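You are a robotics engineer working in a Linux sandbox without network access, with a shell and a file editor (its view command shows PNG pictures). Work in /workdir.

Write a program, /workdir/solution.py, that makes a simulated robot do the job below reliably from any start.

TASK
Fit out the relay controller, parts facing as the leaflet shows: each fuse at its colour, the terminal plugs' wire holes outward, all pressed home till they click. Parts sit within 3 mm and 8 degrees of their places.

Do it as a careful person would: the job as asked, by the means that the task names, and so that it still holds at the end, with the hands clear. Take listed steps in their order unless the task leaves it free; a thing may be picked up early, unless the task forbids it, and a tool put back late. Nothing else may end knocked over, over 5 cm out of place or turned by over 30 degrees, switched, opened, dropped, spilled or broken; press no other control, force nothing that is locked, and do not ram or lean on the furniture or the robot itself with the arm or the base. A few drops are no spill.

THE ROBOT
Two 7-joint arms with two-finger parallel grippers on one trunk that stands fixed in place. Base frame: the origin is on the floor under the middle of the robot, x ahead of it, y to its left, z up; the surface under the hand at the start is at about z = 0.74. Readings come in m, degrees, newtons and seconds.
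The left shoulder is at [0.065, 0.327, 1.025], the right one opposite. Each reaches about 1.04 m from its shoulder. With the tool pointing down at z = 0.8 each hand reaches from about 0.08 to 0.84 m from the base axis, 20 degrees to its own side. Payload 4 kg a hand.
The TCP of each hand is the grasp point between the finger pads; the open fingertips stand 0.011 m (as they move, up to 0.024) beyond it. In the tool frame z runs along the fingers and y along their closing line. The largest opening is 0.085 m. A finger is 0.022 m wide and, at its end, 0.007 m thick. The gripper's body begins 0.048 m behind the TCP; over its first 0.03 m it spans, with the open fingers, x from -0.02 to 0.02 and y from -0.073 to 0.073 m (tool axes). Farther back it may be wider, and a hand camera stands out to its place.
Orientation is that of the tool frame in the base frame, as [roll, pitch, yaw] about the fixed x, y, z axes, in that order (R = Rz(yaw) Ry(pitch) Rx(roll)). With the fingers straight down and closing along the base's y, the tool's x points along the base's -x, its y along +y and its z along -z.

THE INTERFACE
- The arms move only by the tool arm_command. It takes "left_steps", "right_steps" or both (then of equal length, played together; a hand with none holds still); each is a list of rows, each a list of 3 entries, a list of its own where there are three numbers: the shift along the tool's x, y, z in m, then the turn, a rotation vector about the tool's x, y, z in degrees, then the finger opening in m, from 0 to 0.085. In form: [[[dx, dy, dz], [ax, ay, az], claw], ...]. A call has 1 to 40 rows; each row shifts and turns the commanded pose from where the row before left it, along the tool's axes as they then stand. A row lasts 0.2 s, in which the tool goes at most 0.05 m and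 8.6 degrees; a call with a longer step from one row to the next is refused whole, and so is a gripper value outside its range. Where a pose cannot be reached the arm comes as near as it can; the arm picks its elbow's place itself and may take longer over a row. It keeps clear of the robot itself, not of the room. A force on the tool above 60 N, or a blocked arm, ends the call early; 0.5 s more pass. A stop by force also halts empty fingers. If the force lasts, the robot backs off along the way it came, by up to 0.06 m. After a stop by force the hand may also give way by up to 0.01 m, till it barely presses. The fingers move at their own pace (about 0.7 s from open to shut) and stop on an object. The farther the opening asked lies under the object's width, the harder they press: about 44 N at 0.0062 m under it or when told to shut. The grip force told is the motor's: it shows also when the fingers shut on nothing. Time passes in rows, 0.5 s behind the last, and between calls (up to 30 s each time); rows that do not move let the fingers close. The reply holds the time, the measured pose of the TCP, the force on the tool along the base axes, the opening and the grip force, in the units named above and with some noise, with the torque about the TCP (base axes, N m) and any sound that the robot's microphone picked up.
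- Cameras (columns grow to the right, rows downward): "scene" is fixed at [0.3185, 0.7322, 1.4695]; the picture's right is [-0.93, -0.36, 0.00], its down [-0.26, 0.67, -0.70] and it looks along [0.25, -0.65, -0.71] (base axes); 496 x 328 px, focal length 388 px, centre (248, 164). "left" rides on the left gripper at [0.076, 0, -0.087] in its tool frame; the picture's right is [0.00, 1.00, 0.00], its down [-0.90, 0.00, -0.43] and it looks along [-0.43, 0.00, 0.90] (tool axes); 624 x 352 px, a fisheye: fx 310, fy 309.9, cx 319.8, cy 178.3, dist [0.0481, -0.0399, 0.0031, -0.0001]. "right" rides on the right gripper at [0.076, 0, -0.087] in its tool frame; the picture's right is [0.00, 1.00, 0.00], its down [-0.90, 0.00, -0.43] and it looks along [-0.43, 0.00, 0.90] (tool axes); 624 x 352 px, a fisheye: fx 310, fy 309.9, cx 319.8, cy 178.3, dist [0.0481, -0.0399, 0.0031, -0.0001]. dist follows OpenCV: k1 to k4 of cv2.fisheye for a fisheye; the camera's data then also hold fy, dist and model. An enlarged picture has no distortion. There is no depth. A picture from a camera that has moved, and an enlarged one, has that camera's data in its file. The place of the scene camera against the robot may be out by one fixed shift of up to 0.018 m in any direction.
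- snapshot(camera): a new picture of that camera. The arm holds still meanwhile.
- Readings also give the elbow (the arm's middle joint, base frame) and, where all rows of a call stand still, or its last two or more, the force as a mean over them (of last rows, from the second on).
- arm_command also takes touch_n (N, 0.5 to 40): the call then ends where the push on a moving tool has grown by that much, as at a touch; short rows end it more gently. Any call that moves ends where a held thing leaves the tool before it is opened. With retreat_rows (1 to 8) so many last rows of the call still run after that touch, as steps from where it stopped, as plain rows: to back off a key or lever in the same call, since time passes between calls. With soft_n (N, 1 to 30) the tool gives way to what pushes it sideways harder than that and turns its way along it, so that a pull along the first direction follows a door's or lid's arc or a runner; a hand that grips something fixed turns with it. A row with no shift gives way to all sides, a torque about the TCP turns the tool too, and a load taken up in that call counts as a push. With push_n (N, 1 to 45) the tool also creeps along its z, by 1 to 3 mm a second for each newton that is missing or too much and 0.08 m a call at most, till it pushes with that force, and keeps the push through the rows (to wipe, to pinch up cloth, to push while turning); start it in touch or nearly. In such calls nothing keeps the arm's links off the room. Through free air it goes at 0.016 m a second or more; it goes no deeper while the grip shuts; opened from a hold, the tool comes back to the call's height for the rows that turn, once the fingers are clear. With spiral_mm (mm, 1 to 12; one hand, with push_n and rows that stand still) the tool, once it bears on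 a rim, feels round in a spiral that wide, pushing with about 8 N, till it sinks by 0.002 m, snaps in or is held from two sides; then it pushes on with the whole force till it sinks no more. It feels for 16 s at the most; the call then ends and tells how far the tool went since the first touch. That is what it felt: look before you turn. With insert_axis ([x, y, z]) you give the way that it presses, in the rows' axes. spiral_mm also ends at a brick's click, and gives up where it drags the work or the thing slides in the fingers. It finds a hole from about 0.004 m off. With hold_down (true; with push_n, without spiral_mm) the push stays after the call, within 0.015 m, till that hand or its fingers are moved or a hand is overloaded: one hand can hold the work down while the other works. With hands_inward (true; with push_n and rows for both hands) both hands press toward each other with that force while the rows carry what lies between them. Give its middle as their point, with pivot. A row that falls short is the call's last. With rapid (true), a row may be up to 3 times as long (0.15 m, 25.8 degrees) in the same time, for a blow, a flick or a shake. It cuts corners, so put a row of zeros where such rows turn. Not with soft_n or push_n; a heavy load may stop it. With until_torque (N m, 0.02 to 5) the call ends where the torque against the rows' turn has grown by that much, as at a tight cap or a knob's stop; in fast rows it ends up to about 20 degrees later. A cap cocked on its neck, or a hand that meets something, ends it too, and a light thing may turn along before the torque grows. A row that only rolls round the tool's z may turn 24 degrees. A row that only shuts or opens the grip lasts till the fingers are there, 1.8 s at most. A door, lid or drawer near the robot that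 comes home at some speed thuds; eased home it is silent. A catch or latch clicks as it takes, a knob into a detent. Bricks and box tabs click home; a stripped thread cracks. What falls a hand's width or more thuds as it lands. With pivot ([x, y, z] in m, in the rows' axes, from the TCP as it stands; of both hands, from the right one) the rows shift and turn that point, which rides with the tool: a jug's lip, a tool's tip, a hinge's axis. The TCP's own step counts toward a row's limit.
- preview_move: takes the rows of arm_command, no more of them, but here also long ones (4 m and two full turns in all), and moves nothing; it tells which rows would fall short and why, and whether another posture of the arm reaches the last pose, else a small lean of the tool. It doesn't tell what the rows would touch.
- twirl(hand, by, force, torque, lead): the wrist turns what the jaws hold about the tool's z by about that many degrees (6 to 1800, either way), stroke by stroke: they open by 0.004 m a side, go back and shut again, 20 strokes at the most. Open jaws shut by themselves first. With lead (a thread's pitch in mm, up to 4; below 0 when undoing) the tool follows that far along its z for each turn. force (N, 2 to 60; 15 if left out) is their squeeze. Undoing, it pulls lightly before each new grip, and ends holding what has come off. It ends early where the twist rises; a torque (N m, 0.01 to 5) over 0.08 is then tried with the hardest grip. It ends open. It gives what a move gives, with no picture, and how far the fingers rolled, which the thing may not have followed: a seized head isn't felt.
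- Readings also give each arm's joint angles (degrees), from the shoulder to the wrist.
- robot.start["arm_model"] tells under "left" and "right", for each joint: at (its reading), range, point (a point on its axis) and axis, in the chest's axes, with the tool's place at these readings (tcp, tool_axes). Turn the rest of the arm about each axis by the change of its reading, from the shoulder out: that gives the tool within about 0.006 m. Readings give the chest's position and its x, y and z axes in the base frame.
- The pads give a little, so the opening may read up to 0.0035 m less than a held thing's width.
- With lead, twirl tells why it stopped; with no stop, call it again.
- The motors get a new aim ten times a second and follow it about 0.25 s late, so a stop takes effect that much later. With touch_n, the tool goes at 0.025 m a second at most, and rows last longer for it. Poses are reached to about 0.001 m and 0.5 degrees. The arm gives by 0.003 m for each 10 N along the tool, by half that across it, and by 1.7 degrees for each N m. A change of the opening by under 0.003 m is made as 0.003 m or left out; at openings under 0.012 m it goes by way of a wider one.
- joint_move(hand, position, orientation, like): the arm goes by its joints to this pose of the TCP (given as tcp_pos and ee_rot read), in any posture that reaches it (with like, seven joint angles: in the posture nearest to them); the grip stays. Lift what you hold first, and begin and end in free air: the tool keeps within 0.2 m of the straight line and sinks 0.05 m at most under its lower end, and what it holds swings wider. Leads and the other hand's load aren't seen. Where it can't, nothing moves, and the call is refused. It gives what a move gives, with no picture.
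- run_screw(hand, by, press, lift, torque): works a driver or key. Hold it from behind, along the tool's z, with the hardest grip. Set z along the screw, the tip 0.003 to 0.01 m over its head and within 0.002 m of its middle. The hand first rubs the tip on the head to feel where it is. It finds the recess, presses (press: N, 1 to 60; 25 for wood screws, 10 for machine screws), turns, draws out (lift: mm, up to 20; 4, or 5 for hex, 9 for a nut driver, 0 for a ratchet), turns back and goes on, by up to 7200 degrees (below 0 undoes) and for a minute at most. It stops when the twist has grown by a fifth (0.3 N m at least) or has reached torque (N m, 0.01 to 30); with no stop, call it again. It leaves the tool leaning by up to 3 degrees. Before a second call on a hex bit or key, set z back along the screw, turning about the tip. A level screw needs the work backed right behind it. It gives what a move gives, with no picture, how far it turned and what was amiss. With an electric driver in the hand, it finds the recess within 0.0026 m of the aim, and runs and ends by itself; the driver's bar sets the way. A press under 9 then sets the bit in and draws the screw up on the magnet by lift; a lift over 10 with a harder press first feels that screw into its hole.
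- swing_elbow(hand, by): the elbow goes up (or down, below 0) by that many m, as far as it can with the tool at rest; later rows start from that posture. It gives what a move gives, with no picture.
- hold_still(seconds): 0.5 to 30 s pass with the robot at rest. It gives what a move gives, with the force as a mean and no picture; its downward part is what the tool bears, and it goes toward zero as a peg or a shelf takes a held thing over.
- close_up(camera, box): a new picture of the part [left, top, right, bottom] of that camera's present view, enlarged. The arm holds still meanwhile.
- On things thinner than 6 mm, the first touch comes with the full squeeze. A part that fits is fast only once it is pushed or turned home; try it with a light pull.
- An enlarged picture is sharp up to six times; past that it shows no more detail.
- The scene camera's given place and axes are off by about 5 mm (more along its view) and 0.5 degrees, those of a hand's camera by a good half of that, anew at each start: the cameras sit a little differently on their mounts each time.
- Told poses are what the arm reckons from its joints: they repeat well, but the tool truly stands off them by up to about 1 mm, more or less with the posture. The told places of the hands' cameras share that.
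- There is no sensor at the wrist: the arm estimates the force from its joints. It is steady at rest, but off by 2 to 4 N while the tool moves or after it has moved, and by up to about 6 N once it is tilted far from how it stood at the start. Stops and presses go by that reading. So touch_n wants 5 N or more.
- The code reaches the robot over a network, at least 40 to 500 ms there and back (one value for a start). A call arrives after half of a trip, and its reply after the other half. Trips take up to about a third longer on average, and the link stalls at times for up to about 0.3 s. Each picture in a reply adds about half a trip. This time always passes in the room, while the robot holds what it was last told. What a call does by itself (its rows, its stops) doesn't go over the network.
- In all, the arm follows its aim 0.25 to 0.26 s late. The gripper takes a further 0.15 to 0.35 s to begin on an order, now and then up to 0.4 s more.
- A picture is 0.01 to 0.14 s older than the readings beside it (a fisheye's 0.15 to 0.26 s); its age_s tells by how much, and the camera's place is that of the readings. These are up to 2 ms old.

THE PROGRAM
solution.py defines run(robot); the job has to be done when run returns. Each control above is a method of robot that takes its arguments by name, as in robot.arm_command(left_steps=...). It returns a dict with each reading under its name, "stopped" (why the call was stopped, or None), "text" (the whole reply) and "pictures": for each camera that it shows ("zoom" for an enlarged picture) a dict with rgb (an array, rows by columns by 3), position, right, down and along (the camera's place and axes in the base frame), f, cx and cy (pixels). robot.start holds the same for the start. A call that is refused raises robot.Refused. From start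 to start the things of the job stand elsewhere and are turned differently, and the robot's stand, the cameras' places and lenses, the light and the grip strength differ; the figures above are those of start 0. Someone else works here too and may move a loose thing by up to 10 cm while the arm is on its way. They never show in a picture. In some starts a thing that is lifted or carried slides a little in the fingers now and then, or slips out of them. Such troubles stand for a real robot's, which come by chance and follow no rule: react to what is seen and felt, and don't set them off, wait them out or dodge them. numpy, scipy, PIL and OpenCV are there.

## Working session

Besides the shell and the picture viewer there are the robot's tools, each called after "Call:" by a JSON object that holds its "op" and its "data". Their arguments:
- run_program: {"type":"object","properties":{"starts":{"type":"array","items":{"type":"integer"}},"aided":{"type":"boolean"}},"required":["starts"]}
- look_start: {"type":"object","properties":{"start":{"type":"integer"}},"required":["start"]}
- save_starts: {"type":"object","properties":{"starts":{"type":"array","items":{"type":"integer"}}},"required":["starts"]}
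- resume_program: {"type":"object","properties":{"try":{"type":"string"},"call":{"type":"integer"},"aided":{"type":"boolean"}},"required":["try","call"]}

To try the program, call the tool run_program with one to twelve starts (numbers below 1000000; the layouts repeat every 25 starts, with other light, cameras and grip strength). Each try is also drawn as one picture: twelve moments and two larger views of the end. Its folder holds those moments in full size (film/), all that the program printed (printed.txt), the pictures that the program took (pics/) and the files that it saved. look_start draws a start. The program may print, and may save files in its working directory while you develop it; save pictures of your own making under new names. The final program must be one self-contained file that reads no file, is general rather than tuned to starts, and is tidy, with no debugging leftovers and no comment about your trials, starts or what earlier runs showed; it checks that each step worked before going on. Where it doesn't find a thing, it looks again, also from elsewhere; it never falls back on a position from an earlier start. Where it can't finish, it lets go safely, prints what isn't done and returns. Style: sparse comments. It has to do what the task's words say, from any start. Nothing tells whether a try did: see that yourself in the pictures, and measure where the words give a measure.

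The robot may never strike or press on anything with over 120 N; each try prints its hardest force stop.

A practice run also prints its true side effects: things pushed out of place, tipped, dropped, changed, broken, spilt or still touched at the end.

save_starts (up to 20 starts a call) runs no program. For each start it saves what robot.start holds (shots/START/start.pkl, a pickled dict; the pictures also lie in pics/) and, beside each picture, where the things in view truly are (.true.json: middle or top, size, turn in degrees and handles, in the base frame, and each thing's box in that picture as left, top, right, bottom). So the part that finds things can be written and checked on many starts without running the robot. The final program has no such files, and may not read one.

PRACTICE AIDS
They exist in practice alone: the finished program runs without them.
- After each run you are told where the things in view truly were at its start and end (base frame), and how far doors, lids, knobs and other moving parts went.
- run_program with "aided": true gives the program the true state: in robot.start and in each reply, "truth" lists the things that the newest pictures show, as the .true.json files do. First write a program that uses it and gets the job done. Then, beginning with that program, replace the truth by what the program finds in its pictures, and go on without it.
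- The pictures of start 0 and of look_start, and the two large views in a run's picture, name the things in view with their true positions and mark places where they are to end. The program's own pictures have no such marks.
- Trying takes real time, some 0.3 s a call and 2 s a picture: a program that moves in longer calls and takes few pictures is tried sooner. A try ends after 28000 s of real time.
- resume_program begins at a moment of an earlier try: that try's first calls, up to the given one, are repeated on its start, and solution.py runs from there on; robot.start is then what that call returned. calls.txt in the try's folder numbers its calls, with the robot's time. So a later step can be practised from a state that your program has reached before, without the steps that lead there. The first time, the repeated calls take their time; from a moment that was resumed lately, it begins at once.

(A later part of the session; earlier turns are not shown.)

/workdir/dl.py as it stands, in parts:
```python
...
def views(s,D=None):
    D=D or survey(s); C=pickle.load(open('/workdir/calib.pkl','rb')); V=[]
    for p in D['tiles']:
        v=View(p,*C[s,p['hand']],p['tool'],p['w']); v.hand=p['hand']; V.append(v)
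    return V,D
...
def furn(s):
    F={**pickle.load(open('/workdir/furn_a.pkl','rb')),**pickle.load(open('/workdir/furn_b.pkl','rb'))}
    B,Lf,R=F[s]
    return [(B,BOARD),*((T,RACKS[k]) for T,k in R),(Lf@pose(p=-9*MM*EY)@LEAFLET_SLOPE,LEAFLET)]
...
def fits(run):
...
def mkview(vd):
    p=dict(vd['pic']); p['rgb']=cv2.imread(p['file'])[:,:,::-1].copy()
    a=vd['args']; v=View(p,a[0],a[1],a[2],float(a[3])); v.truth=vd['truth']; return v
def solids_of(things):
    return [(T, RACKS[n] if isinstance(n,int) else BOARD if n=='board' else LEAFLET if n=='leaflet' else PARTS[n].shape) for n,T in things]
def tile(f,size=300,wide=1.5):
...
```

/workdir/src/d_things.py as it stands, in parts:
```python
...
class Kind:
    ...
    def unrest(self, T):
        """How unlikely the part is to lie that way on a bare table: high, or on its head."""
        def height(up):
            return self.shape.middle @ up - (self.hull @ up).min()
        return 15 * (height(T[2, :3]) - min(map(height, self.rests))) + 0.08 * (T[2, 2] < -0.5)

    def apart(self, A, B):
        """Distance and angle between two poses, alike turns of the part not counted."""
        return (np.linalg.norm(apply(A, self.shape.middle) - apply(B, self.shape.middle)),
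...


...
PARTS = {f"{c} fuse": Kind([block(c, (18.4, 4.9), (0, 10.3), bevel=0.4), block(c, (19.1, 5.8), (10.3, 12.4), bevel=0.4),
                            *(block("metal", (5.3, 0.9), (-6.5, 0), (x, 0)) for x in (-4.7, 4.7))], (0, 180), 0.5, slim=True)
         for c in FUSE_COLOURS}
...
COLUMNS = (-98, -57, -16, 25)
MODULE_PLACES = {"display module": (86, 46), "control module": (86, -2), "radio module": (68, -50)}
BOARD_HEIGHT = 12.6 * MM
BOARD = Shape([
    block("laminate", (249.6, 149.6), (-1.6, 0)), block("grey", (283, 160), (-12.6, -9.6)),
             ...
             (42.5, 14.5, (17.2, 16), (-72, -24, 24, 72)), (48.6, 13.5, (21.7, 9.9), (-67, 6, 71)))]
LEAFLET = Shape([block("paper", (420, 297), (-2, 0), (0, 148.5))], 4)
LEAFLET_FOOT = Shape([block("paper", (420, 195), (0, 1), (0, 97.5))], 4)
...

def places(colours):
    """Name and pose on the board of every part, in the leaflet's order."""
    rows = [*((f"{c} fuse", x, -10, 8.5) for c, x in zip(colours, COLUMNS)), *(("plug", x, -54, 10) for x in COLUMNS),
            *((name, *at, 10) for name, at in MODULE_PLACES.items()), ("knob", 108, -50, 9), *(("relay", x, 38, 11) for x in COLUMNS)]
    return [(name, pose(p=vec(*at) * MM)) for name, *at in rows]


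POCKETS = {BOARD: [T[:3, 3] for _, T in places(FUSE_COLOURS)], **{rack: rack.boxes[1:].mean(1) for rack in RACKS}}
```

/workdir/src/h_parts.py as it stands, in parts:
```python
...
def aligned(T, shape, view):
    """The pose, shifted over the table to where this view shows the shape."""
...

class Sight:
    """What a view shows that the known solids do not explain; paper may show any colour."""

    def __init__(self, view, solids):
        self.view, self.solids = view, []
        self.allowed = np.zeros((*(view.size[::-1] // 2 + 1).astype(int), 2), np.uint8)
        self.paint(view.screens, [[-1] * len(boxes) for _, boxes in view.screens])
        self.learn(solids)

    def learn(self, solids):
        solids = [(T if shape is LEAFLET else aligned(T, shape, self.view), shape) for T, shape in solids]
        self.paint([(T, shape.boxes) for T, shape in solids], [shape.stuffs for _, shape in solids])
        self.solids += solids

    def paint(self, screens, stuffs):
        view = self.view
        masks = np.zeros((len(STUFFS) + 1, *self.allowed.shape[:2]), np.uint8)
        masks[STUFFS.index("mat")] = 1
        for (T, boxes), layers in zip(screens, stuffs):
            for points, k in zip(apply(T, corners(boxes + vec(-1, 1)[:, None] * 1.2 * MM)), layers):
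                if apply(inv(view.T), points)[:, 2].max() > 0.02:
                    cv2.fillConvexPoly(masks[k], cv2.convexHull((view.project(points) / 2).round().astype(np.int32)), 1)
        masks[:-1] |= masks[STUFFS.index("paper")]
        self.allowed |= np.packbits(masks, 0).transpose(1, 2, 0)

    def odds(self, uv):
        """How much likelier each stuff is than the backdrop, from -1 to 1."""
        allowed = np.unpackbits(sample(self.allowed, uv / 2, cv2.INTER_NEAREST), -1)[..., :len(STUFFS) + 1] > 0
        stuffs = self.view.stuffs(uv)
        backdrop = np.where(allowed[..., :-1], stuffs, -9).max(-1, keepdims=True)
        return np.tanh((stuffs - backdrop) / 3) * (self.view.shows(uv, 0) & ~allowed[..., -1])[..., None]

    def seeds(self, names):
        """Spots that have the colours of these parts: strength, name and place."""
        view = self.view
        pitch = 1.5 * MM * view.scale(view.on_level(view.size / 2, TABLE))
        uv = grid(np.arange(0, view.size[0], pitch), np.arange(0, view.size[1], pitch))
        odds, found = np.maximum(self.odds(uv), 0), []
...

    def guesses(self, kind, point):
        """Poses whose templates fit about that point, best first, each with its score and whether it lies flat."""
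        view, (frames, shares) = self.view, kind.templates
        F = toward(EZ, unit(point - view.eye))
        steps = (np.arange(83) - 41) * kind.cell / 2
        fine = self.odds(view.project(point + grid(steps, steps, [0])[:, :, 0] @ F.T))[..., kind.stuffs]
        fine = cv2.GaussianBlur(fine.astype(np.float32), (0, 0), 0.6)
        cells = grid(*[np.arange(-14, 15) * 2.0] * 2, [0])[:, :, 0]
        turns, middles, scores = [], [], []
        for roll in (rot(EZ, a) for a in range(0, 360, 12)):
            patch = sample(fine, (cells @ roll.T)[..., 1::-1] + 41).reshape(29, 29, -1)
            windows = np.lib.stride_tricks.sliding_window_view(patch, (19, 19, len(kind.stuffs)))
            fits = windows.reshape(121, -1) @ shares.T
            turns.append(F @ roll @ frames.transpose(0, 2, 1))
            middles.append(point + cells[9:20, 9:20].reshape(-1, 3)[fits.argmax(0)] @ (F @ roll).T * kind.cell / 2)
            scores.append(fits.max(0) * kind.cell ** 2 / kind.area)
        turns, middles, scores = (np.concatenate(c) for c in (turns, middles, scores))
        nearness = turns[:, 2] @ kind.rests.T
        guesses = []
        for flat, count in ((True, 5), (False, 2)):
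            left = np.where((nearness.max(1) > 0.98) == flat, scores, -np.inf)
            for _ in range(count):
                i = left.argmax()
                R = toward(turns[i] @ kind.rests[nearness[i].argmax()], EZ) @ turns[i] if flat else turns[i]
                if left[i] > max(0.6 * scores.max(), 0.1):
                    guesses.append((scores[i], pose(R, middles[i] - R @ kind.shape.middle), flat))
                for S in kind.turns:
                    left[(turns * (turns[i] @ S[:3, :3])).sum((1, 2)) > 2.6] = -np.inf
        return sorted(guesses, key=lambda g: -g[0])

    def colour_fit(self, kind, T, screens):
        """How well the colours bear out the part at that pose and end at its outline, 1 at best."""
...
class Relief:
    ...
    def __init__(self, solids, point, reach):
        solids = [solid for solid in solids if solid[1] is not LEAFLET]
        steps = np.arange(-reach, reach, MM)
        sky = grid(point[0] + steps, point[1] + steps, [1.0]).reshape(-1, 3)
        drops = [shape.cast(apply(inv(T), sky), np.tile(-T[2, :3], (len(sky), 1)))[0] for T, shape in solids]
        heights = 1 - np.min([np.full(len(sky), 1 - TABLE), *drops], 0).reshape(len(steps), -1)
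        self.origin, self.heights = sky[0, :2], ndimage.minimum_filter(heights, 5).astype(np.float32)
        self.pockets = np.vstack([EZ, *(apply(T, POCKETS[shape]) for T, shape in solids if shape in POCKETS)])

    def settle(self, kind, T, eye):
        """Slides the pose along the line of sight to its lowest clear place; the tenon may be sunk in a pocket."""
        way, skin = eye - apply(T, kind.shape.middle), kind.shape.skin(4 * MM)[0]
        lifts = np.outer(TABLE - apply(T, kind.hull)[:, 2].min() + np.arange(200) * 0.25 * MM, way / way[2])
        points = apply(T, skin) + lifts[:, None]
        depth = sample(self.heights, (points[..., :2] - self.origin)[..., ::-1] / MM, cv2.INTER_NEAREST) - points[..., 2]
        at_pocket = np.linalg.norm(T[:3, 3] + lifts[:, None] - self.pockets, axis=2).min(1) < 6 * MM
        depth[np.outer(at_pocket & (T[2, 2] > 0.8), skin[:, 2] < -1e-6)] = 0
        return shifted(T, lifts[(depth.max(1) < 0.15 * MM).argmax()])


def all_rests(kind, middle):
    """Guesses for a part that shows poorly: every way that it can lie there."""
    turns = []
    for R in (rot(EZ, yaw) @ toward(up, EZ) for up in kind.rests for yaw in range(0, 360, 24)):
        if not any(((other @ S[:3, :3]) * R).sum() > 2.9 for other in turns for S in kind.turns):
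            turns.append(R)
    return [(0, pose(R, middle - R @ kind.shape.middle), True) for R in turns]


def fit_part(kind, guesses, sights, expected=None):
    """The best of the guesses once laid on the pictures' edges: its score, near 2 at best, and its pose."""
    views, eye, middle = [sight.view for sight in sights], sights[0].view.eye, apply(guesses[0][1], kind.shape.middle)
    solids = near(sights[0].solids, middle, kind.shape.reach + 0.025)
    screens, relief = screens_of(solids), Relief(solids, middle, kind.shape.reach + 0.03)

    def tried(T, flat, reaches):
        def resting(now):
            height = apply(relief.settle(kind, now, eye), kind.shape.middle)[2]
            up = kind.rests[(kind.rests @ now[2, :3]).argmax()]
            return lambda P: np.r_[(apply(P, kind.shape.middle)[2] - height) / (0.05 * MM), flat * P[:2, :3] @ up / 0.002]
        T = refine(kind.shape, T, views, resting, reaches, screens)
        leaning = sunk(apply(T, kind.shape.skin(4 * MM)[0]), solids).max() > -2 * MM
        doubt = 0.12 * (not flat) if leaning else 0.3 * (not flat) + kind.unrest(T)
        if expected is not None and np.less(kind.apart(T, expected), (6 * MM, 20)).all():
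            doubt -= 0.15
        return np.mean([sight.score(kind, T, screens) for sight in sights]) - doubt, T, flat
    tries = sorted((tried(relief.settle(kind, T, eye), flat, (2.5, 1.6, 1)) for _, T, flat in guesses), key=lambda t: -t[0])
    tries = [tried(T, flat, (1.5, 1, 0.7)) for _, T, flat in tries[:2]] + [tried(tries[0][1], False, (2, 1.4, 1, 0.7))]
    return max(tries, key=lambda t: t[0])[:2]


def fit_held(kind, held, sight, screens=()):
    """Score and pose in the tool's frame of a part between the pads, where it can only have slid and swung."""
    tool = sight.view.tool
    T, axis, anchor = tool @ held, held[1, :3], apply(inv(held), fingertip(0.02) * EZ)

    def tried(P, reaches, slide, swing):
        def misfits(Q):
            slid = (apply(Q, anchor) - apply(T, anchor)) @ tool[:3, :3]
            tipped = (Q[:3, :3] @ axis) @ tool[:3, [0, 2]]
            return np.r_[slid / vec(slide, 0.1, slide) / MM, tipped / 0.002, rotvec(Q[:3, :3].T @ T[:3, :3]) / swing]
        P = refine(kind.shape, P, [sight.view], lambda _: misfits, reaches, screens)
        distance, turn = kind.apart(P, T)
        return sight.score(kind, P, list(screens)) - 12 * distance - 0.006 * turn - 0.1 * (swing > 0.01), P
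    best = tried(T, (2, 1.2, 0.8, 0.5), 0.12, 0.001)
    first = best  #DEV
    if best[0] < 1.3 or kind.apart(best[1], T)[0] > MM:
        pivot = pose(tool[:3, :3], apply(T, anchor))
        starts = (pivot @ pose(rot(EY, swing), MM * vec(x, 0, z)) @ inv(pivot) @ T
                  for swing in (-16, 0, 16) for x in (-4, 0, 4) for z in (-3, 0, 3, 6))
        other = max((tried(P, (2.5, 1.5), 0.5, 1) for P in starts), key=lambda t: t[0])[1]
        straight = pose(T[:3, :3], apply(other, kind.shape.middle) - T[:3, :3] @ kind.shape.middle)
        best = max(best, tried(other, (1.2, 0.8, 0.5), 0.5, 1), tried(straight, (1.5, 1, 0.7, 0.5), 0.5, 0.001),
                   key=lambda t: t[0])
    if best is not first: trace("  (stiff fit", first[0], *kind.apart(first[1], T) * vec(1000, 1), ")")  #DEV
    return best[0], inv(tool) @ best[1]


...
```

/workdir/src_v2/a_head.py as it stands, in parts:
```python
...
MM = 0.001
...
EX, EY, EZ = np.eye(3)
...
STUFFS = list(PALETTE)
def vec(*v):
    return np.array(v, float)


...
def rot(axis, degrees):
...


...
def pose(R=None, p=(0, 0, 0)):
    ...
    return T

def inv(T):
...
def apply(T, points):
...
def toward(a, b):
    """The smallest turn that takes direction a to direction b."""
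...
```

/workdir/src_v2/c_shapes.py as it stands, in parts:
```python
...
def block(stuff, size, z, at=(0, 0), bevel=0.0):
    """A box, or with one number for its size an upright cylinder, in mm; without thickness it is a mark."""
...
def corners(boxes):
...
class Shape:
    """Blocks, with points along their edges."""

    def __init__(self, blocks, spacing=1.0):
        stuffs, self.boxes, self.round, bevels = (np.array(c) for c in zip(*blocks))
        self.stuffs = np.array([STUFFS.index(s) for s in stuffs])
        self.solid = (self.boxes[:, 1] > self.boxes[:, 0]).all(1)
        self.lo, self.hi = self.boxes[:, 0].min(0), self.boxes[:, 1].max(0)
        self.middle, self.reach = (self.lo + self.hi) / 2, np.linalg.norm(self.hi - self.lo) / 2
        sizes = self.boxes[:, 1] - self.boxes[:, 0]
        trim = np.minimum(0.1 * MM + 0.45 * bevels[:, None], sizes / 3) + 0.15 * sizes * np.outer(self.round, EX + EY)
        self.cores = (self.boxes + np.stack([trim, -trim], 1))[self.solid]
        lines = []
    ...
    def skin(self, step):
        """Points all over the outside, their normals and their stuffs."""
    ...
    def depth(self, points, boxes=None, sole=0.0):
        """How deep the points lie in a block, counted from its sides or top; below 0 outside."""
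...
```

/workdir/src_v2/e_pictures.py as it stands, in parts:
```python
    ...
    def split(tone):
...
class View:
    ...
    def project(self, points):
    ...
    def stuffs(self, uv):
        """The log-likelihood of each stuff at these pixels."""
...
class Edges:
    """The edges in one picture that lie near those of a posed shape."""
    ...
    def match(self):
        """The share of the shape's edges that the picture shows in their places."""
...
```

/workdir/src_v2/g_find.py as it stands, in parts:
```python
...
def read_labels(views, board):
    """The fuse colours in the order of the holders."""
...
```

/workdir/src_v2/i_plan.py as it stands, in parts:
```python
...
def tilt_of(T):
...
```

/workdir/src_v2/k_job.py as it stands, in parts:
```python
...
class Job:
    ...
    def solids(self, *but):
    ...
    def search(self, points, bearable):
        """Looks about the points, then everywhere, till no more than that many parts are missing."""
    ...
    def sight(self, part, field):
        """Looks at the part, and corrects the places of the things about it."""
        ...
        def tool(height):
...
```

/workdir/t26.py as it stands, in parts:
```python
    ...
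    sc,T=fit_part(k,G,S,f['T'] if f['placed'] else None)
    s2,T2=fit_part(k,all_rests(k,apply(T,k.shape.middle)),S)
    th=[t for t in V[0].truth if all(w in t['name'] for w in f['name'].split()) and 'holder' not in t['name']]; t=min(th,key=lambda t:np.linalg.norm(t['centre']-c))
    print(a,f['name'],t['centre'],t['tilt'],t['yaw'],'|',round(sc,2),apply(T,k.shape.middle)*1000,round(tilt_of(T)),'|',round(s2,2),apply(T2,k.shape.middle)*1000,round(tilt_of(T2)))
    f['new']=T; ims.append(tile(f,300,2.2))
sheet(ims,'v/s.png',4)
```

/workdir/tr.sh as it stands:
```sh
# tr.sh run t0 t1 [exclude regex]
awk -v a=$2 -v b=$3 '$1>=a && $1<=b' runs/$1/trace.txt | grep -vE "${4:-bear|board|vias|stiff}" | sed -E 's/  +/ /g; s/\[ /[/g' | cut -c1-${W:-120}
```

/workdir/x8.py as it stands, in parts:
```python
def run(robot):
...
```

View /workdir/v/s.png

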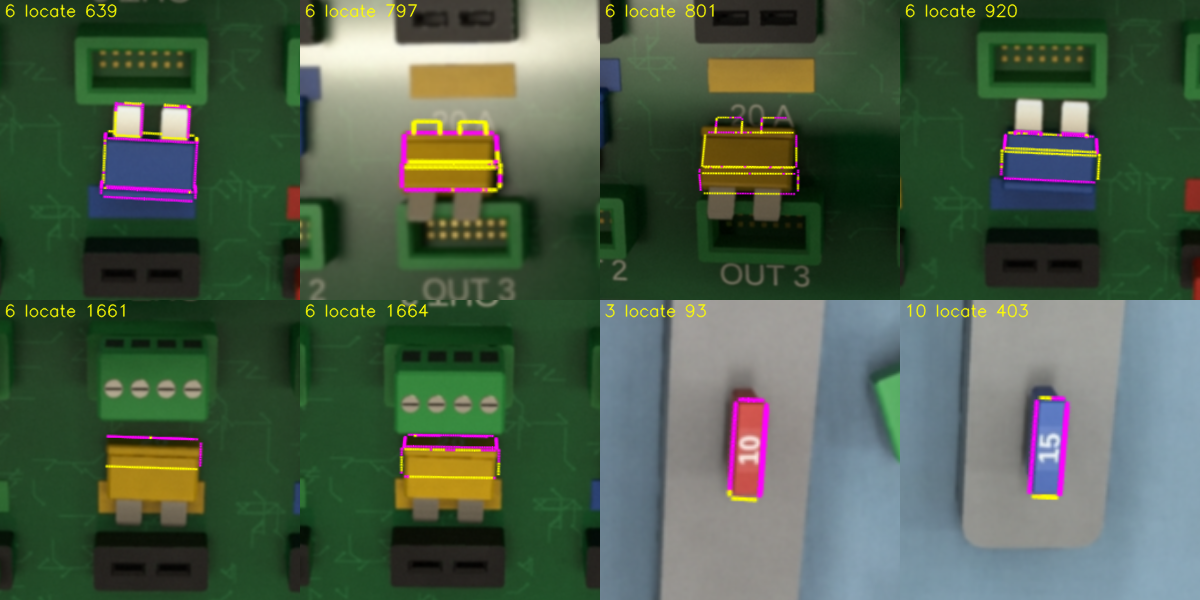

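```bash
cd /workdir && python3 - <<'E'
s=open('src/h_parts.py').read()
s=s.replace('''        self.pockets = np.vstack([EZ, *(apply(T, POCKETS[shape]) for T, shape in solids if shape in POCKETS)])

''','''        self.pockets = np.array([EZ, *(apply(T, pocket) for T, shape in solids for pocket in shape.pockets)])

    def in_pocket(self, T, shifts=np.zeros((1, 3))):
        return (np.linalg.norm(T[:3, 3] + shifts[:, None] - self.pockets, axis=2).min(1) < 6 * MM) & (T[2, 2] > 0.8)

''')
s=s.replace('''        at_pocket = np.linalg.norm(T[:3, 3] + lifts[:, None] - self.pockets, axis=2).min(1) < 6 * MM
        depth[np.outer(at_pocket & (T[2, 2] > 0.8), skin[:, 2] < -1e-6)] = 0
''','''        depth[np.outer(self.in_pocket(T, lifts), skin[:, 2] < -1e-6)] = 0
''')
s=s.replace('''        doubt = 0.12 * (not flat) if leaning else 0.3 * (not flat) + kind.unrest(T)
''','''        if relief.in_pocket(T)[0]:
            doubt = -0.1 if flat else 0.15
        else:
            doubt = (0.1 if leaning else 0.3) * (not flat) + kind.unrest(T) * (0.5 if leaning and not flat else 1)
            doubt += 0.3 * (kind.slim and T[2, 2] > 0.75)
''')
s=s.replace('''    def guesses(self, kind, point):''','''    def guesses(self, kind, point, flat_ones=5, others=2):''')
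s=s.replace('''((True, 5), (False, 2))''','''((True, flat_ones), (False, others))''')
s=s.replace('''def fit_held(''','''def fit_thoroughly(kind, point, sights):
    """For a part that shows poorly: tries every way that it can lie there."""
    turns = []
    for R in (rot(EZ, yaw) @ toward(up, EZ) for up in kind.rests for yaw in range(0, 360, 24)):
        if not any(((other @ S[:3, :3]) * R).sum() > 2.9 for other in turns for S in kind.turns):
            turns.append(R)
    lying = [(0, pose(R, point - R @ kind.shape.middle), True) for R in turns]
    return fit_part(kind, lying + sights[0].guesses(kind, point, 8, 16), sights)


def fit_held(''')
a=s.index('def all_rests('); b=s.index('def fit_part(')
s=s[:a]+s[b:]
s=s.replace('''    tries = [tried(T, flat, (1.5, 1, 0.7)) for _, T, flat in tries[:2]] + [tried(tries[0][1], False, (2, 1.4, 1, 0.7))]
''','''    best = tries[:2 + len(tries) // 12]
    tries = [*(tried(T, flat, (1.5, 1, 0.7)) for _, T, flat in best), *(tried(T, False, (2, 1.4, 1, 0.7)) for _, T, _ in best[:-1] or best)]
''')
open('src/h_parts.py','w').write(s)
s=open('src/c_shapes.py').read()
s=s.replace('''    """Blocks, with points along their edges."""

    def __init__(self, blocks, spacing=1.0):
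''','''    """Blocks, with points along their edges; pockets are where parts stand in it, in mm."""

    def __init__(self, blocks, spacing=1.0, pockets=()):
        self.pockets = MM * np.array(pockets)
''')
open('src/c_shapes.py','w').write(s)
s=open('src/d_things.py').read()
a=s.index('BOARD = Shape(['); b=s.index('LEAFLET = Shape')
s=s[:a]+'''

def places(colours):
    """Name and seat on the board of every part, in the leaflet's order."""
    return [*((f"{c} fuse", (x, -10, 8.5)) for c, x in zip(colours, COLUMNS)), *(("plug", (x, -54, 10)) for x in COLUMNS),
            *((name, (*at, 10)) for name, at in MODULE_PLACES.items()), ("knob", (108, -50, 9)),
            *(("relay", (x, 38, 11)) for x in COLUMNS)]


def board_shape(labels):
    return Shape([
        block("laminate", (249.6, 149.6), (-1.6, 0)), block("grey", (283, 160), (-12.6, -9.6)),
        *(block("black", (25, 31), (0, 11), (x, 38), 0.5) for x in COLUMNS),
        *(block("black", (24, 10), (0, 8.5), (x, -10), 0.5) for x in COLUMNS),
        *(block(colour, (22.4, 7.3), (0,), (x, -23)) for colour, x in zip(labels, COLUMNS)),
        *(block("green", (25.6, 13.5), (0, 10), (x, -54), 0.3) for x in COLUMNS),
        *(block("laminate", (20.7, 8.8), (10,), (x, -54)) for x in COLUMNS),
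        *(block("black", (26.4, 14.5), (0, 10), at, 0.3) for at in MODULE_PLACES.values()),
        block("metal", (13, 13), (0, 5.8), (108, -50)), block("metal", 6, (5.8, 19.5), (108, -50))],
        2, [seat for _, seat in places(labels)])


BOARD = board_shape(["paper"] * 4)
RACKS = [Shape([block("grey", (196, width), (0, height), bevel=0.3), *(block("black", pocket, (height,), (x, 0)) for x in row)],
               2, [(x, 0, height) for x in row])
         for width, height, pocket, row in (
             (29, 11.5, (15.8, 2), (-72, -24, 24, 72)), (33, 13, (20.8, 8.8), (-72, -24, 24, 72)),
             (42.5, 14.5, (17.2, 16), (-72, -24, 24, 72)), (48.6, 13.5, (21.7, 9.9), (-67, 6, 71)))]
'''+s[b:s.index('\n\ndef places(',b)]
open('src/d_things.py','w').write(s)
s=open('dl.py').read()
s=s.replace("def solids_of(things):\n    return [(T, RACKS[n] if isinstance(n,int) else BOARD if","BRD=[BOARD]\ndef solids_of(things):\n    return [(T, RACKS[n] if isinstance(n,int) else BRD[0] if")
s+='''def setboard(run):
    s=int(run.split('start')[1])%25; s=s+25 if s<24 else s
    BRD[0]=board_shape(read_labels(views(s)[0],furn(s)[0][0]))
'''
open('dl.py','w').write(s)
s=open('t26.py').read()
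s=s.replace("    f=min(","    setboard(run); f=min(").replace("fit_part(k,all_rests(k,apply(T,k.shape.middle)),S)","fit_thoroughly(k,apply(T,k.shape.middle),S)").replace("f['new']=T;","f['new']=T if sc>s2 else T2;")
open('t26.py','w').write(s)
s=open('t25.py').read()
s=s.replace("  n=0;","  setboard(run);n=0;").replace("fit_part(k,all_rests(k,apply(T,k.shape.middle)),S)","fit_thoroughly(k,apply(T,k.shape.middle),S)")
open('t25.py','w').write(s)
E
tail -5 src/d_things.py; time python3 t26.py 021_start6:639 021_start6:797 021_start6:801 021_start6:920 021_start6:1661 021_start6:1664 021_start3:93 021_start10:403
```

```text
             (29, 11.5, (15.8, 2), (-72, -24, 24, 72)), (33, 13, (20.8, 8.8), (-72, -24, 24, 72)),
             (42.5, 14.5, (17.2, 16), (-72, -24, 24, 72)), (48.6, 13.5, (21.7, 9.9), (-67, 6, 71)))]
LEAFLET = Shape([block("paper", (420, 297), (-2, 0), (0, 148.5))], 4)
LEAFLET_FOOT = Shape([block("paper", (420, 195), (0, 1), (0, 97.5))], 4)
LEAFLET_SLOPE = pose(rot(EX, 60))
021_start6:639 blue fuse [0.625, -0.112, 0.755] 87 -93.0 | 1.05 [ 624.01 -111.61  755.08] 88 | 1.05 [ 624.01 -111.61  755.08] 88
021_start6:797 yellow fuse [0.618, -0.152, 0.76] 123 89.0 | 1.03 [ 622.68 -152.84  755.08] 87 | 1.06 [ 622.8  -153.26  757.68] 80
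021_start6:801 yellow fuse [0.618, -0.152, 0.76] 123 89.0 | 0.96 [ 622.95 -152.97  755.08] 87 | 1.05 [ 617.1  -152.79  759.84] 120
021_start6:920 blue fuse [0.625, -0.112, 0.755] 87 -93.0 | 1.03 [ 623.88 -111.49  755.08] 88 | 1.12 [ 624.14 -111.56  757.02] 68
021_start6:1661 yellow fuse [0.633, -0.154, 0.755] 87 88.0 | 1.01 [ 632.03 -153.77  755.08] 88 | 1.02 [ 623.81 -150.72  762.78] 67
021_start6:1664 yellow fuse [0.633, -0.154, 0.755] 87 88.0 | 1.03 [ 631.85 -154.09  755.08] 88 | 1.03 [ 631.85 -154.09  755.08] 88
021_start3:93 red fuse [0.58, 0.231, 0.754] 0 -90.0 | 1.42 [579.62 230.97 754.45] 0 | 1.42 [579.64 230.97 754.45] 0
021_start10:403 blue fuse [0.58, 0.277, 0.754] 0 -90.0 | 1.1 [581.23 277.67 754.45] 0 | 1.1 [581.22 277.65 754.45] 0
real	0m26.263s
user	0m27.883s
sys	0m0.216s
```

```bash
cd /workdir && python3 - <<'E'
s=open('src/h_parts.py').read()
a=s.index('class Sight:'); b=s.index('    def odds(')
s=s[:a]+'''class Sight:
    """What a view shows that the known solids do not explain; paper may show any colour."""

    def __init__(self, view, solids):
        self.view, self.solids = view, []
        self.masks = np.zeros((len(STUFFS) + 1, *(view.size[::-1] // 2 + 1).astype(int)), np.uint8)
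        self.masks[STUFFS.index("mat")] = 1
        for T, boxes in view.screens:
            for box in boxes:
                self.paint(T, box, -1)
        self.learn(solids)

    def learn(self, solids):
        for T, shape in solids:
            T = T if shape is LEAFLET else aligned(T, shape, self.view)
            self.solids.append((T, shape))
            for box, stuff in zip(shape.boxes, shape.stuffs):
                self.paint(T, box, stuff)
            if STUFFS[shape.stuffs[0]] == "laminate":
                for covered in ("mat", "grey"):
                    self.paint(T, shape.boxes[0] * (0.96, 0.94, 0), STUFFS.index(covered), 0)
        self.masks[:-1] |= self.masks[STUFFS.index("paper")]
        self.allowed = np.packbits(self.masks, 0).transpose(1, 2, 0).copy()

    def paint(self, T, box, stuff, value=1):
        points = apply(T, corners(box[None] + vec(-1, 1)[:, None] * 1.2 * MM)[0])
        if apply(inv(self.view.T), points)[:, 2].max() > 0.02:
            cv2.fillConvexPoly(self.masks[stuff], cv2.convexHull((self.view.project(points) / 2).round().astype(np.int32)), value)

'''+s[b:]
open('src/h_parts.py','w').write(s)
E
python3 t26.py 021_start6:639 021_start6:797 021_start6:801 021_start6:920 021_start6:1661 021_start6:1664 021_start1:900 021_start1:1214; sed -i 's/sc,T=max((sc,T),fit_thoroughly/sc,T=max((sc+0.05,T),fit_thoroughly/' t25.py; (python3 t25.py 021_start1  > a.txt 2>&1 & python3 t25.py 021_start6 021_start3 > b.txt 2>&1; wait); cat a.txt b.txt
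```

```text
021_start6:639 blue fuse [0.625, -0.112, 0.755] 87 -93.0 | 1.22 [ 624.01 -111.61  755.08] 88 | 1.23 [ 624.01 -111.61  755.08] 88
021_start6:797 yellow fuse [0.618, -0.152, 0.76] 123 89.0 | 0.96 [ 622.68 -152.84  755.08] 87 | 0.97 [ 622.81 -153.26  757.7 ] 80
021_start6:801 yellow fuse [0.618, -0.152, 0.76] 123 89.0 | 1.06 [ 617.16 -152.83  760.09] 121 | 1.08 [ 617.2  -152.77  760.16] 118
021_start6:920 blue fuse [0.625, -0.112, 0.755] 87 -93.0 | 1.21 [ 623.88 -111.49  755.08] 88 | 1.22 [ 623.88 -111.49  755.08] 88
021_start6:1661 yellow fuse [0.633, -0.154, 0.755] 87 88.0 | 1.14 [ 632.03 -153.77  755.08] 88 | 1.14 [ 632.03 -153.77  755.08] 88
021_start6:1664 yellow fuse [0.633, -0.154, 0.755] 87 88.0 | 1.13 [ 631.85 -154.09  755.08] 88 | 1.13 [ 631.85 -154.09  755.08] 88
021_start1:900 green fuse [0.524, -0.104, 0.755] 87 -50.0 | 1.04 [ 524.76 -103.63  755.32] 88 | 1.05 [ 524.71 -103.62  755.32] 88
021_start1:1214 green fuse [0.524, -0.104, 0.755] 87 -50.0 | 1.04 [ 524.25 -104.27  755.08] 88 | 1.04 [ 524.25 -104.27  755.08] 88
1 603 green fuse 1 old 3.2 0 new 3.2 0 /87 1.60 1.60
1 676 green fuse 1 old 2.8 0 new 2.8 0 /87 1.59 1.59
1 844 green fuse 1 old 2.9 42 new 2.6 1 /87 1.11 1.16
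1 869 green fuse 1 old 2.8 10 new 1.4 0 /87 0.93 0.98
1 900 green fuse 1 old 2.8 10 new 0.9 1 /87 1.04 1.09
1 1001 green fuse 1 old 2.9 13 new 0.5 1 /87 1.03 1.08
1 1096 green fuse 1 old 3.3 4 new 3.0 1 /87 1.11 1.16
1 1214 green fuse 1 old 3.3 27 new 0.4 1 /87 1.04 1.09
1 1219 green fuse 1 old 3.3 27 new 1.2 1 /87 1.04 1.09
1 1247 green fuse 1 old 2.4 7 new 2.7 1 /87 1.08 1.13
1 1281 green fuse 1 old 4.0 73 new 2.6 1 /87 1.10 1.15
1 1292 green fuse 1 old 4.0 73 new 1.3 0 /87 1.05 1.10
1 1319 green fuse 1 old 2.9 0 new 2.7 0 /87 1.07 1.12
1 1436 green fuse 1 old 1.4 11 new 1.1 0 /87 1.01 1.06
1 1460 green fuse 1 old 2.7 10 new 1.4 0 /87 0.94 0.99
1 1490 green fuse 1 old 2.7 10 new 1.2 0 /87 1.03 1.08
1 1512 green fuse 1 old 3.0 28 new 0.5 1 /87 1.05 1.10
1 1518 green fuse 1 old 2.9 16 new 0.9 0 /87 1.03 1.08
1 1532 green fuse 1 old 3.0 9 new 2.7 0 /87 0.81 0.86
1 1580 plug 2 old 3.5 1 new 1.1 0 /0 1.30 1.30
1 1700 plug 2 old 1.0 0 new 1.0 0 /90 1.12 1.17
1 2075 knob 1 old 2.8 0 new 2.8 0 /0 1.24 1.24
1 2128 relay 1 old 1.8 1 new 1.6 0 /90 1.12 1.17
021_start1 75 1.353364356358846
6 78 red fuse 2 old 4.1 1 new 1.3 0 /0 1.43 1.43
6 639 blue fuse 1 old 4.7 87 new 1.1 1 /87 1.22 1.22
6 797 yellow fuse 1 old 5.1 91 new 6.8 36 /123 0.96 1.01
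6 801 yellow fuse 2 old 7.1 90 new 1.2 2 /123 1.06 1.11
6 920 blue fuse 1 old 4.7 87 new 1.2 1 /87 1.21 1.21
6 1661 yellow fuse 1 old 8.2 66 new 1.0 1 /87 1.14 1.19
6 1664 yellow fuse 1 old 6.3 68 new 1.2 1 /87 1.13 1.18
6 1737 control module 1 old 2.4 0 new 2.4 0 /0 1.00 1.05
6 1740 control module 2 old 2.3 0 new 2.3 0 /0 1.12 1.17
021_start6 84 1.0672495989572435
3 93 red fuse 1 old 4.4 21 new 0.6 0 /0 1.42 1.42
3 586 yellow fuse 1 old 3.1 0 new 3.1 0 /87 1.50 1.50
3 589 yellow fuse 2 old 3.1 0 new 3.1 0 /87 1.54 1.54
021_start3 62 0.5694082936932964
```

```bash
cd /workdir && python3 - <<'E'
s=open('src/h_parts.py').read()
s=s.replace('''        distance, turn = kind.apart(P, T)
        return sight.score(kind, P, list(screens)) - 12 * distance - 0.006 * turn - 0.1 * (swing > 0.01), P
    best = tried(T, (2, 1.2, 0.8, 0.5), 0.12, 0.001)
    first = best  #DEV
    if best[0] < 1.3 or kind.apart(best[1], T)[0] > MM:
''','''        distance, turn = kind.apart(P, T)
        edges = Edges(kind.shape, P, sight.view, 0.8 * MM)
        score = (1.5 * edges.match() + 0.5 * max(sight.colour_fit(kind, P, []), 0)) * min(1, (edges.share + 0.01) / share)
        return score - 12 * distance - 0.006 * turn - 0.1 * (swing > 0.01), P
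    share = Edges(kind.shape, T, sight.view, MM).share + 0.01
    best = tried(T, (2, 1.2, 0.8, 0.5), 0.12, 0.001)
    first = best  #DEV
    if best[0] < 1.3 or kind.apart(best[1], T)[0] > MM:
''').replace("def fit_held(kind, held, sight, screens=()):","def fit_held(kind, held, sight):").replace("lambda _: misfits, reaches, screens)","lambda _: misfits, reaches)")
open('src/h_parts.py','w').write(s)
E
cat > t27.py <<'E'
exec(open('/workdir/dl.py').read())
trace=lambda *a:None
for run in sys.argv[1:]:
  setboard(run);n=0;t0=time.time(); S=[]
  for f in fits(run):
    if f['what']!='held': continue
    k=PARTS[f['name']]; v=mkview(f['view']); s=Sight(v,solids_of(f['things']))
    sc,H=fit_held(k,f['held'],s); n+=1; S.append(sc)
    c=apply(v.tool@H,k.shape.middle)
    th=[t for t in v.truth or [] if all(w in t['name'] for w in f['name'].split()) and 'holder' not in t['name']]
    t=min(th,key=lambda t:np.linalg.norm(t['centre']-c)) if th else None
    d=k.apart(H,f['held']); o=k.apart(f['new'],f['held']) if f['new'] is not None else (np.nan,)*2
    if sc<0.9 or d[0]>1.5*MM or d[1]>3 or o[0]>1.5*MM or o[1]>3: print(run[9:],round(f['t']),f['name'],'%.2f'%sc,'moved new %.1f %.0f old %.1f %.0f'%(d[0]/MM,d[1],o[0]/MM,o[1]),t and (np.round((c-t['centre'])/MM,1),round(tilt_of(v.tool@H)),t['tilt']),flush=True)
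  print(run,n,(time.time()-t0)/n,np.percentile(S,[10,50,90]))
E
(python3 t27.py 021_start1 021_start3 > a.txt 2>&1 & python3 t27.py 021_start6 021_start10 > b.txt 2>&1; wait); cat a.txt b.txt
```

```text
1 1989 radio module 0.61 moved new 0.2 0 old 0.2 0 (array([ 2.3, -0.5, -0.7]), 0, 11)
1 1993 radio module 0.68 moved new 0.3 0 old 0.0 0 (array([ 2.8, -0.6, -0.2]), 0, 11)
1 2289 relay 1.14 moved new 1.9 0 old 1.9 0 (array([-0.7, -1.1,  1.2]), 0, 4)
1 2294 relay 1.38 moved new 1.5 6 old 1.5 6 (array([-0.1, -0.1,  0.3]), 6, 4)
1 2506 relay 1.40 moved new 1.9 2 old 1.1 0 (array([ 1.1, -0.2, -1.3]), 88, 90)
1 2564 relay 1.24 moved new 2.6 4 old 2.6 4 (array([-0.8,  0.5, -0.8]), 4, 2)
021_start1 36 0.4870375328593784 [1.01 1.3  1.44]
3 111 red fuse 0.83 moved new 0.3 0 old 0.3 0 (array([-0.8,  0. , -0.1]), 0, 0)
3 168 blue fuse 1.28 moved new 0.4 4 old 0.1 0 (array([ 0.7, -0.5,  0. ]), 4, 1)
3 343 yellow fuse 1.15 moved new 1.2 4 old 0.0 0 (array([ 1.7,  0.1, -0.4]), 4, 0)
3 432 yellow fuse 1.31 moved new 2.5 0 old 2.5 0 (array([-1. ,  0.3, -1.7]), 0, 1)
3 533 yellow fuse 1.17 moved new 1.5 4 old 0.0 0 (array([ 1.4,  0.1, -0.6]), 4, 1)
3 608 yellow fuse 1.26 moved new 2.4 0 old 2.5 0 (array([-1.4,  0.3, -1.9]), 0, 0)
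3 843 green fuse 1.37 moved new 1.8 0 old 1.8 0 (array([ 0.4,  0.8, -1.5]), 87, 88)
3 945 plug 1.04 moved new 0.4 3 old 0.4 3 (array([-1.1, -0.1, -0.9]), 3, 0)
3 1244 plug 1.51 moved new 2.0 0 old 2.0 0 (array([-2. ,  0.5, -2. ]), 1, 0)
3 1368 control module 1.41 moved new 2.1 0 old 2.1 0 (array([ 0.3,  0.3, -1.1]), 0, 1)
3 1410 radio module 1.06 moved new 2.0 0 old 2.0 0 (array([ 0.4,  0.1, -1.4]), 0, 2)
3 1453 knob 0.89 moved new 1.1 0 old 1.1 0 (array([ 0.6,  0.7, -0.5]), 0, 1)
3 1456 knob 0.75 moved new 0.1 0 old 0.1 0 (array([ 0.4,  1.1, -1.1]), 0, 1)
3 1667 relay 1.28 moved new 2.4 0 old 2.4 0 (array([ 0.4,  1.3, -0.6]), 0, 0)
3 1783 relay 1.23 moved new 1.7 0 old 1.7 0 (array([-0.9,  2. , -0.6]), 0, 1)
021_start3 46 0.4792518512062404 [0.99 1.28 1.5 ]
6 335 blue fuse 1.36 moved new 1.8 0 old 1.8 0 (array([ 1.8,  0.1, -0.3]), 88, 87)
6 498 blue fuse 1.15 moved new 1.6 0 old 8.8 60 (array([ 1.4,  0.1, -0.8]), 0, 0)
6 570 blue fuse 0.75 moved new 0.4 0 old 0.8 0 (array([ 0.7, -0.6, -0.3]), 0, 0)
6 664 yellow fuse 1.14 moved new 1.1 4 old 0.3 0 (array([ 0.5, -1. , -0.8]), 88, 87)
6 822 yellow fuse 0.48 moved new 1.3 19 old 1.3 19 (array([-1. , -0.2, -5.8]), 19, 157)
6 825 yellow fuse 0.96 moved new 1.1 6 old 1.1 6 (array([-2.3, -0.8, -4.9]), 7, 138)
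6 1176 green fuse 1.53 moved new 1.9 0 old 1.9 0 (array([ 0.8, -0.5, -0.9]), 88, 87)
6 1361 plug 0.92 moved new 1.7 0 old 1.7 0 (array([-2.9, -1.2, -1.9]), 0, 0)
6 1468 plug 1.33 moved new 1.6 0 old 1.6 0 (array([ 0.5, -0.5,  1.3]), 0, 1)
6 1507 plug 1.10 moved new 1.8 0 old 1.8 0 (array([ 1.1, -0.3, -0.7]), 0, 0)
6 1610 plug 1.14 moved new 0.8 4 old 0.8 4 (array([-1.9, -0.6, -0.4]), 4, 0)
6 1845 knob 0.81 moved new 0.7 0 old 0.7 0 (array([-0.2, -1.6, -0.5]), 0, 0)
6 1848 knob 0.75 moved new 0.0 0 old 0.0 0 (array([-0.5, -1.8, -1. ]), 0, 0)
6 2056 relay 1.46 moved new 2.0 0 old 2.0 0 (array([ 0.4, -0.5,  0.2]), 90, 90)
021_start6 48 0.5239458928505579 [0.93 1.19 1.45]
10 423 blue fuse 0.78 moved new 0.7 0 old 0.7 0 (array([1.9, 0.9, 0.3]), 0, 2)
10 427 blue fuse 0.89 moved new 0.1 0 old 0.1 0 (array([ 1. ,  0.8, -0.7]), 0, 2)
10 548 green fuse 0.80 moved new 0.6 0 old 0.0 0 (array([ 1.5,  0.7, -0.4]), 0, 3)
10 605 green fuse 0.88 moved new 1.0 5 old 0.0 0 (array([ 0. , -0.7, -0. ]), 5, 0)
10 836 plug 1.25 moved new 1.5 0 old 1.5 0 (array([-3.1, -1. , -2.1]), 0, 0)
10 1073 plug 1.07 moved new 2.5 0 old 2.5 0 (array([ 2.3, -1.1, -1.2]), 0, 0)
10 1223 plug 0.97 moved new 0.9 3 old 0.6 4 (array([-0.7, -1.1, -1.1]), 4, 0)
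021_start10 34 0.47823093217961926 [0.9  1.25 1.43]
```

```bash
cd /workdir && sed -i 's/return score - 12 \* distance - 0.006 \* turn - 0.1 \* (swing > 0.01), P/return score - 16 * distance - 0.008 * turn - 0.16 * (swing > 0.01), P/' src/h_parts.py && cat > pk.py <<'E'
import re,sys,glob
for run in sys.argv[1:]:
    L=open(glob.glob('runs/'+run)[0]+'/trace.txt').read().split('\n'); out=''; B=[]
    def nums(s): return [float(x) for x in re.findall(r'-?\d+\.?\d*',s)]
    for l in L:
        w=l[7:]
        if '-> seat' in w or ' press ' in w: out=run[9:]+' '+l[:6].strip()+' '+w.split(' ->')[0].split(' press')[0][:9]+(' P' if ' press ' in w else '')+' w'+re.search(r' w (\d+)',w)[1]+':'; B=[]
        elif 'bear' in w: n=nums(w); B.append((n[0],n[3],n[6]))
        elif 'peck' in w: n=nums(w); out+=' %.1f/%.1f'%(n[2],n[4]); B=[]
        elif 'PUSHED' in w or 'started' in w or 'TROUBLE' in w:
            if out and ('/' in out or B): print(out,'|',' '.join('%.0f:%.1f(%.0f)'%b for b in B),w.strip()[:22])
            out=''
E
python3 pk.py 021_start1 021_start3 021_start6
```

```text
1 77.1 red fuse w19: -1.6/0.7 | 12:-1.2(9) 12:-2.0(10) started 2.0 err [-0.1 
1 153.3 red fuse P w6: | 20:-1.3(11) 25:-4.7(14) PUSHED 1 -0.6
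1 179.7 blue fuse w19: -1.3/1.2 | 12:-1.5(8) 12:-2.4(9) started 2.4 err [-0.5 
1 263.4 blue fuse P w6: | 20:-1.5(13) 25:-4.3(14) PUSHED 1 -0.2
1 488.6 yellow fu w19: -2.6/0.8 | 12:-2.1(10) 12:-2.5(12) started 2.5 err [-0.2 
1 549.3 yellow fu P w6: | 20:-4.0(9) PUSHED 1 0.1
1 1569.5 plug w21: -5.2/1.0 | 20:-3.0(14) 25:-6.7(14) PUSHED 1 -2.88
1 1619.1 plug w21: -3.9/1.7 | 20:-3.0(13) 25:-6.6(13) PUSHED 1 -0.86
1 1733.0 plug w21: -3.8/1.8 | 20:-6.8(8) PUSHED 1 -0.69
1 1788.3 display m w48: -1.9/0.2 -1.9/0.0 -1.3/0.0 -2.0/0.1 -1.3/-0.1 -1.0/0.0 -3.1/0.8 | 20:-3.0(12) 25:-6.2(13) PUSHED 1 0.49
1 1889.3 control m w50: -4.6/1.6 | 20:-5.9(10) PUSHED 1 0.12
1 2017.5 radio mod w28: -5.2/1.9 | 20:-5.3(14) PUSHED 1 0.49
1 2068.2 knob w19: -9.9/5.7 | 20:-7.2(16) PUSHED 1 -0.88
1 2258.7 relay w27: -3.7/1.4 | 20:-2.9(10) 25:-6.9(10) PUSHED 1 0.02
1 2310.9 relay w27: -3.1/1.0 | 20:-3.0(9) 25:-7.6(10) PUSHED 1 -0.4
1 2385.6 relay w27: -4.2/1.7 | 20:-2.9(12) 25:-6.9(12) PUSHED 1 0.06
1 2521.9 relay w27: -4.6/1.5 | 20:-2.9(11) 25:-6.1(14) PUSHED 1 -0.05
3 87.0 red fuse w6: -2.3/1.6 | 20:-5.8(12) PUSHED 1 0.11
3 127.0 blue fuse w19: -2.1/0.7 | 12:-1.8(11) 12:-2.0(11) started 2.0 err [ 0.  
3 182.9 blue fuse P w6: | 20:-1.1(15) 25:-4.0(16) PUSHED 1 0.1
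3 399.5 yellow fu w19: -1.2/0.0 -1.0/0.0 -2.8/0.6 | 12:-0.7(12) 12:-0.8(12) TROUBLE Trouble the ye
3 575.8 yellow fu w19: -0.6/0.0 -0.8/-0.1 -2.2/0.4 -0.7/-0.1 -0.7/0.0 -2.2/0.0 -1.2/0.0 -1.4/0.0 -2.0/0.0 -1.5/-0.1 -1.7/0.0 -1.5/0.0 -1.9/0.0 -3.0/0.5 |  TROUBLE Trouble the pa
3 853.1 green fus w19: -1.9/0.6 | 12:-0.9(11) 12:-1.9(12) started 1.9 err [ 0.4 
3 896.9 green fus P w6: | 20:-1.1(15) 25:-4.1(15) PUSHED 1 0.0
3 920.7 plug w21: -1.6/0.8 | 20:-6.1(11) PUSHED 1 1.16
3 1008.0 plug w21: -3.6/1.8 | 20:-3.0(16) 25:-6.7(16) PUSHED 1 -0.42
3 1107.3 plug w21: -3.7/0.9 | 20:-2.8(15) 25:-6.5(17) PUSHED 1 -1.31
3 1204.0 plug w21: -1.2/0.0 -1.1/-0.1 -1.1/0.0 -1.1/0.0 -1.2/0.0 -1.1/-0.1 -1.4/0.0 -4.5/1.5 | 20:-6.1(12) PUSHED 1 -1.2
3 1298.5 display m w30: -4.3/1.6 | 20:-5.8(11) PUSHED 1 0.62
3 1340.0 control m w50: -4.5/2.0 | 20:-5.9(12) PUSHED 1 0.65
3 1386.0 radio mod w28: -5.2/3.0 | 20:-7.0(15) PUSHED 1 -0.17
3 1426.9 knob w19: 1.0/-0.1 -9.0/6.0 | 20:-7.1(17) PUSHED 1 0.35
3 1486.0 relay w27: -4.1/1.4 | 20:-3.2(14) 25:-5.1(19) 30:-5.3(25) 36:-5.6(30) PUSHED 0 1.13
3 1576.1 relay w21: -4.5/1.0 | 20:-2.2(14) 25:-6.2(14) PUSHED 1 -0.67
3 1620.7 relay w27: -3.7/1.1 | 20:-2.7(13) 25:-6.9(13) PUSHED 1 -0.23
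3 1749.9 relay w27: -2.8/0.6 | 20:-2.4(13) 25:-3.6(18) 30:-7.0(17) PUSHED 1 -0.18
3 1851.7 relay w27: -4.3/1.3 | 20:-2.6(14) 25:-6.4(12) PUSHED 1 -0.17
6 47.3 red fuse w6: -3.2/0.0 -3.5/0.1 -3.4/0.0 -3.5/0.0 -3.5/0.3 -3.9/0.1 -3.7/0.0 -3.6/0.0 -3.9/0.0 -4.0/-0.3 -4.1/-0.1 -5.6/0.9 | 20:-2.7(13) 25:-6.2(14) PUSHED 1 -4.27
6 343.7 blue fuse w19: -2.1/0.2 -3.5/0.6 | 12:-0.9(10) 12:-0.9(10) TROUBLE Trouble the bl
6 543.0 blue fuse w19: -0.2/0.2 -0.7/0.4 -2.0/0.8 | 12:-1.2(12) 12:-1.3(12) started 1.3 err [ 0.1 
6 683.3 yellow fu w19: -1.8/0.3 -1.9/0.1 -2.4/1.1 | 12:-1.5(10) 12:-1.5(10) started 1.5 err [ 0.1 
6 784.9 yellow fu w19: -5.3/0.3 -5.6/0.0 -5.8/0.0 -5.5/0.0 -5.6/0.0 -5.6/0.0 -5.5/0.0 -5.6/0.0 -5.8/0.0 -5.6/0.1 -5.8/0.0 -5.8/0.1 -6.0/0.0 -6.0/0.0 |  TROUBLE Trouble the pa
6 937.0 yellow fu w19: -2.0/0.5 | 12:-1.2(10) 12:-1.3(11) started 1.3 err [ 1.  
6 1193.3 green fus w19: -2.7/0.8 | 12:-1.4(10) 12:-1.6(10) started 1.6 err [ 1.6 
6 1253.4 green fus P w6: | 20:-1.1(13) 25:-4.2(14) PUSHED 1 -0.09
6 1328.4 plug w21: -5.1/0.9 | 20:-2.6(14) 25:-7.0(14) PUSHED 1 -3.11
6 1378.6 plug w21: -3.3/0.7 | 20:-2.3(15) 25:-6.6(14) PUSHED 1 -1.34
6 1478.0 plug w21: -2.5/1.1 | 20:-2.8(13) 25:-7.0(16) PUSHED 1 -0.26
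6 1584.8 plug w21: -2.5/1.2 | 20:-2.8(15) 25:-6.5(16) PUSHED 1 0.24
6 1663.9 display m w48: -2.8/1.1 | 20:-3.0(12) 25:-6.7(13) PUSHED 1 0.71
6 1722.8 control m w50: -3.4/0.9 | 20:-2.8(13) 25:-6.2(14) PUSHED 1 0.46
6 1773.8 radio mod w28: -5.0/1.4 | 20:-5.8(11) PUSHED 1 -0.36
6 1815.5 knob w19: -9.6/0.1 | 20:-1.1(16) PUSHED 1 -0.18
6 1873.8 relay w21: -3.1/1.6 | 20:-3.1(12) 25:-3.7(16) 30:-8.0(15) PUSHED 1 -0.51
6 1968.1 relay w27: -4.2/0.4 | 20:-1.2(11) 25:-2.3(15) 30:-6.1(14) PUSHED 1 -0.87
6 2072.7 relay w27: -3.4/0.2 -0.5/0.0 -0.3/0.0 -3.0/0.1 -0.5/0.1 -0.4/-0.1 -3.0/1.7 | 20:-3.3(13) 25:-4.5(18) 30:-8.0(17) PUSHED 1 -0.15
6 2323.0 relay w27: 0.4/0.1 0.6/0.1 0.3/0.0 0.6/0.0 0.4/0.0 -1.9/1.0 | 20:-3.0(17) 25:-7.0(17) PUSHED 1 0.88
```

```bash
cd /workdir && bash tr.sh 021_start3 1505 1580 | cut -c1-150; grep -h heard runs/021_*/trace.txt | cut -c8- | sort | uniq -c; ls runs/021_start3
```

```text
1506.3 locate 1.41 0.27 0.57 err [-0.6 -0.1 0.4] tilt 90/90 yaw 166/77.0
1513.9 gripped 26.8 of 27.0 [0.16 0.13 0.43] [1.3 0.4 -0.7] 31.7
1531.2 held 1.27 [-0.72 0.02 0.43] -0.0 err [-0.3 -1.7 -0.6] tilt 0/0 yaw -91/90.0
1534.7 held 1.33 [0.09 0.01 -0.02] -0.01 err [-1.1 -1.8 -0.2] tilt 0/0 yaw -90/90.0
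1540.9 peck [0.12 -0.3 -4.12] 0.1 1.4
1547.5 PUSHED 0 1.13
1550.6 TROUBLE Trouble the relay does not click
1559.2 down [-0.8 -0.77 -1.32]
1576.1 search []
1576.1 relay -> seat left [0.4 0.2 0.76] tilt 2 lean 2>0 w 21 cost 0.9
1579.6 locate 1.31 1.12 1.97 err [0.1 -0.1 0. ] tilt 0/0 yaw -89/90.0
     57   heard snap
      2   heard thud
calls.txt
film
film.png
fits.pkl
log.pkl
pics
printed.txt
solution.py
trace.txt
```

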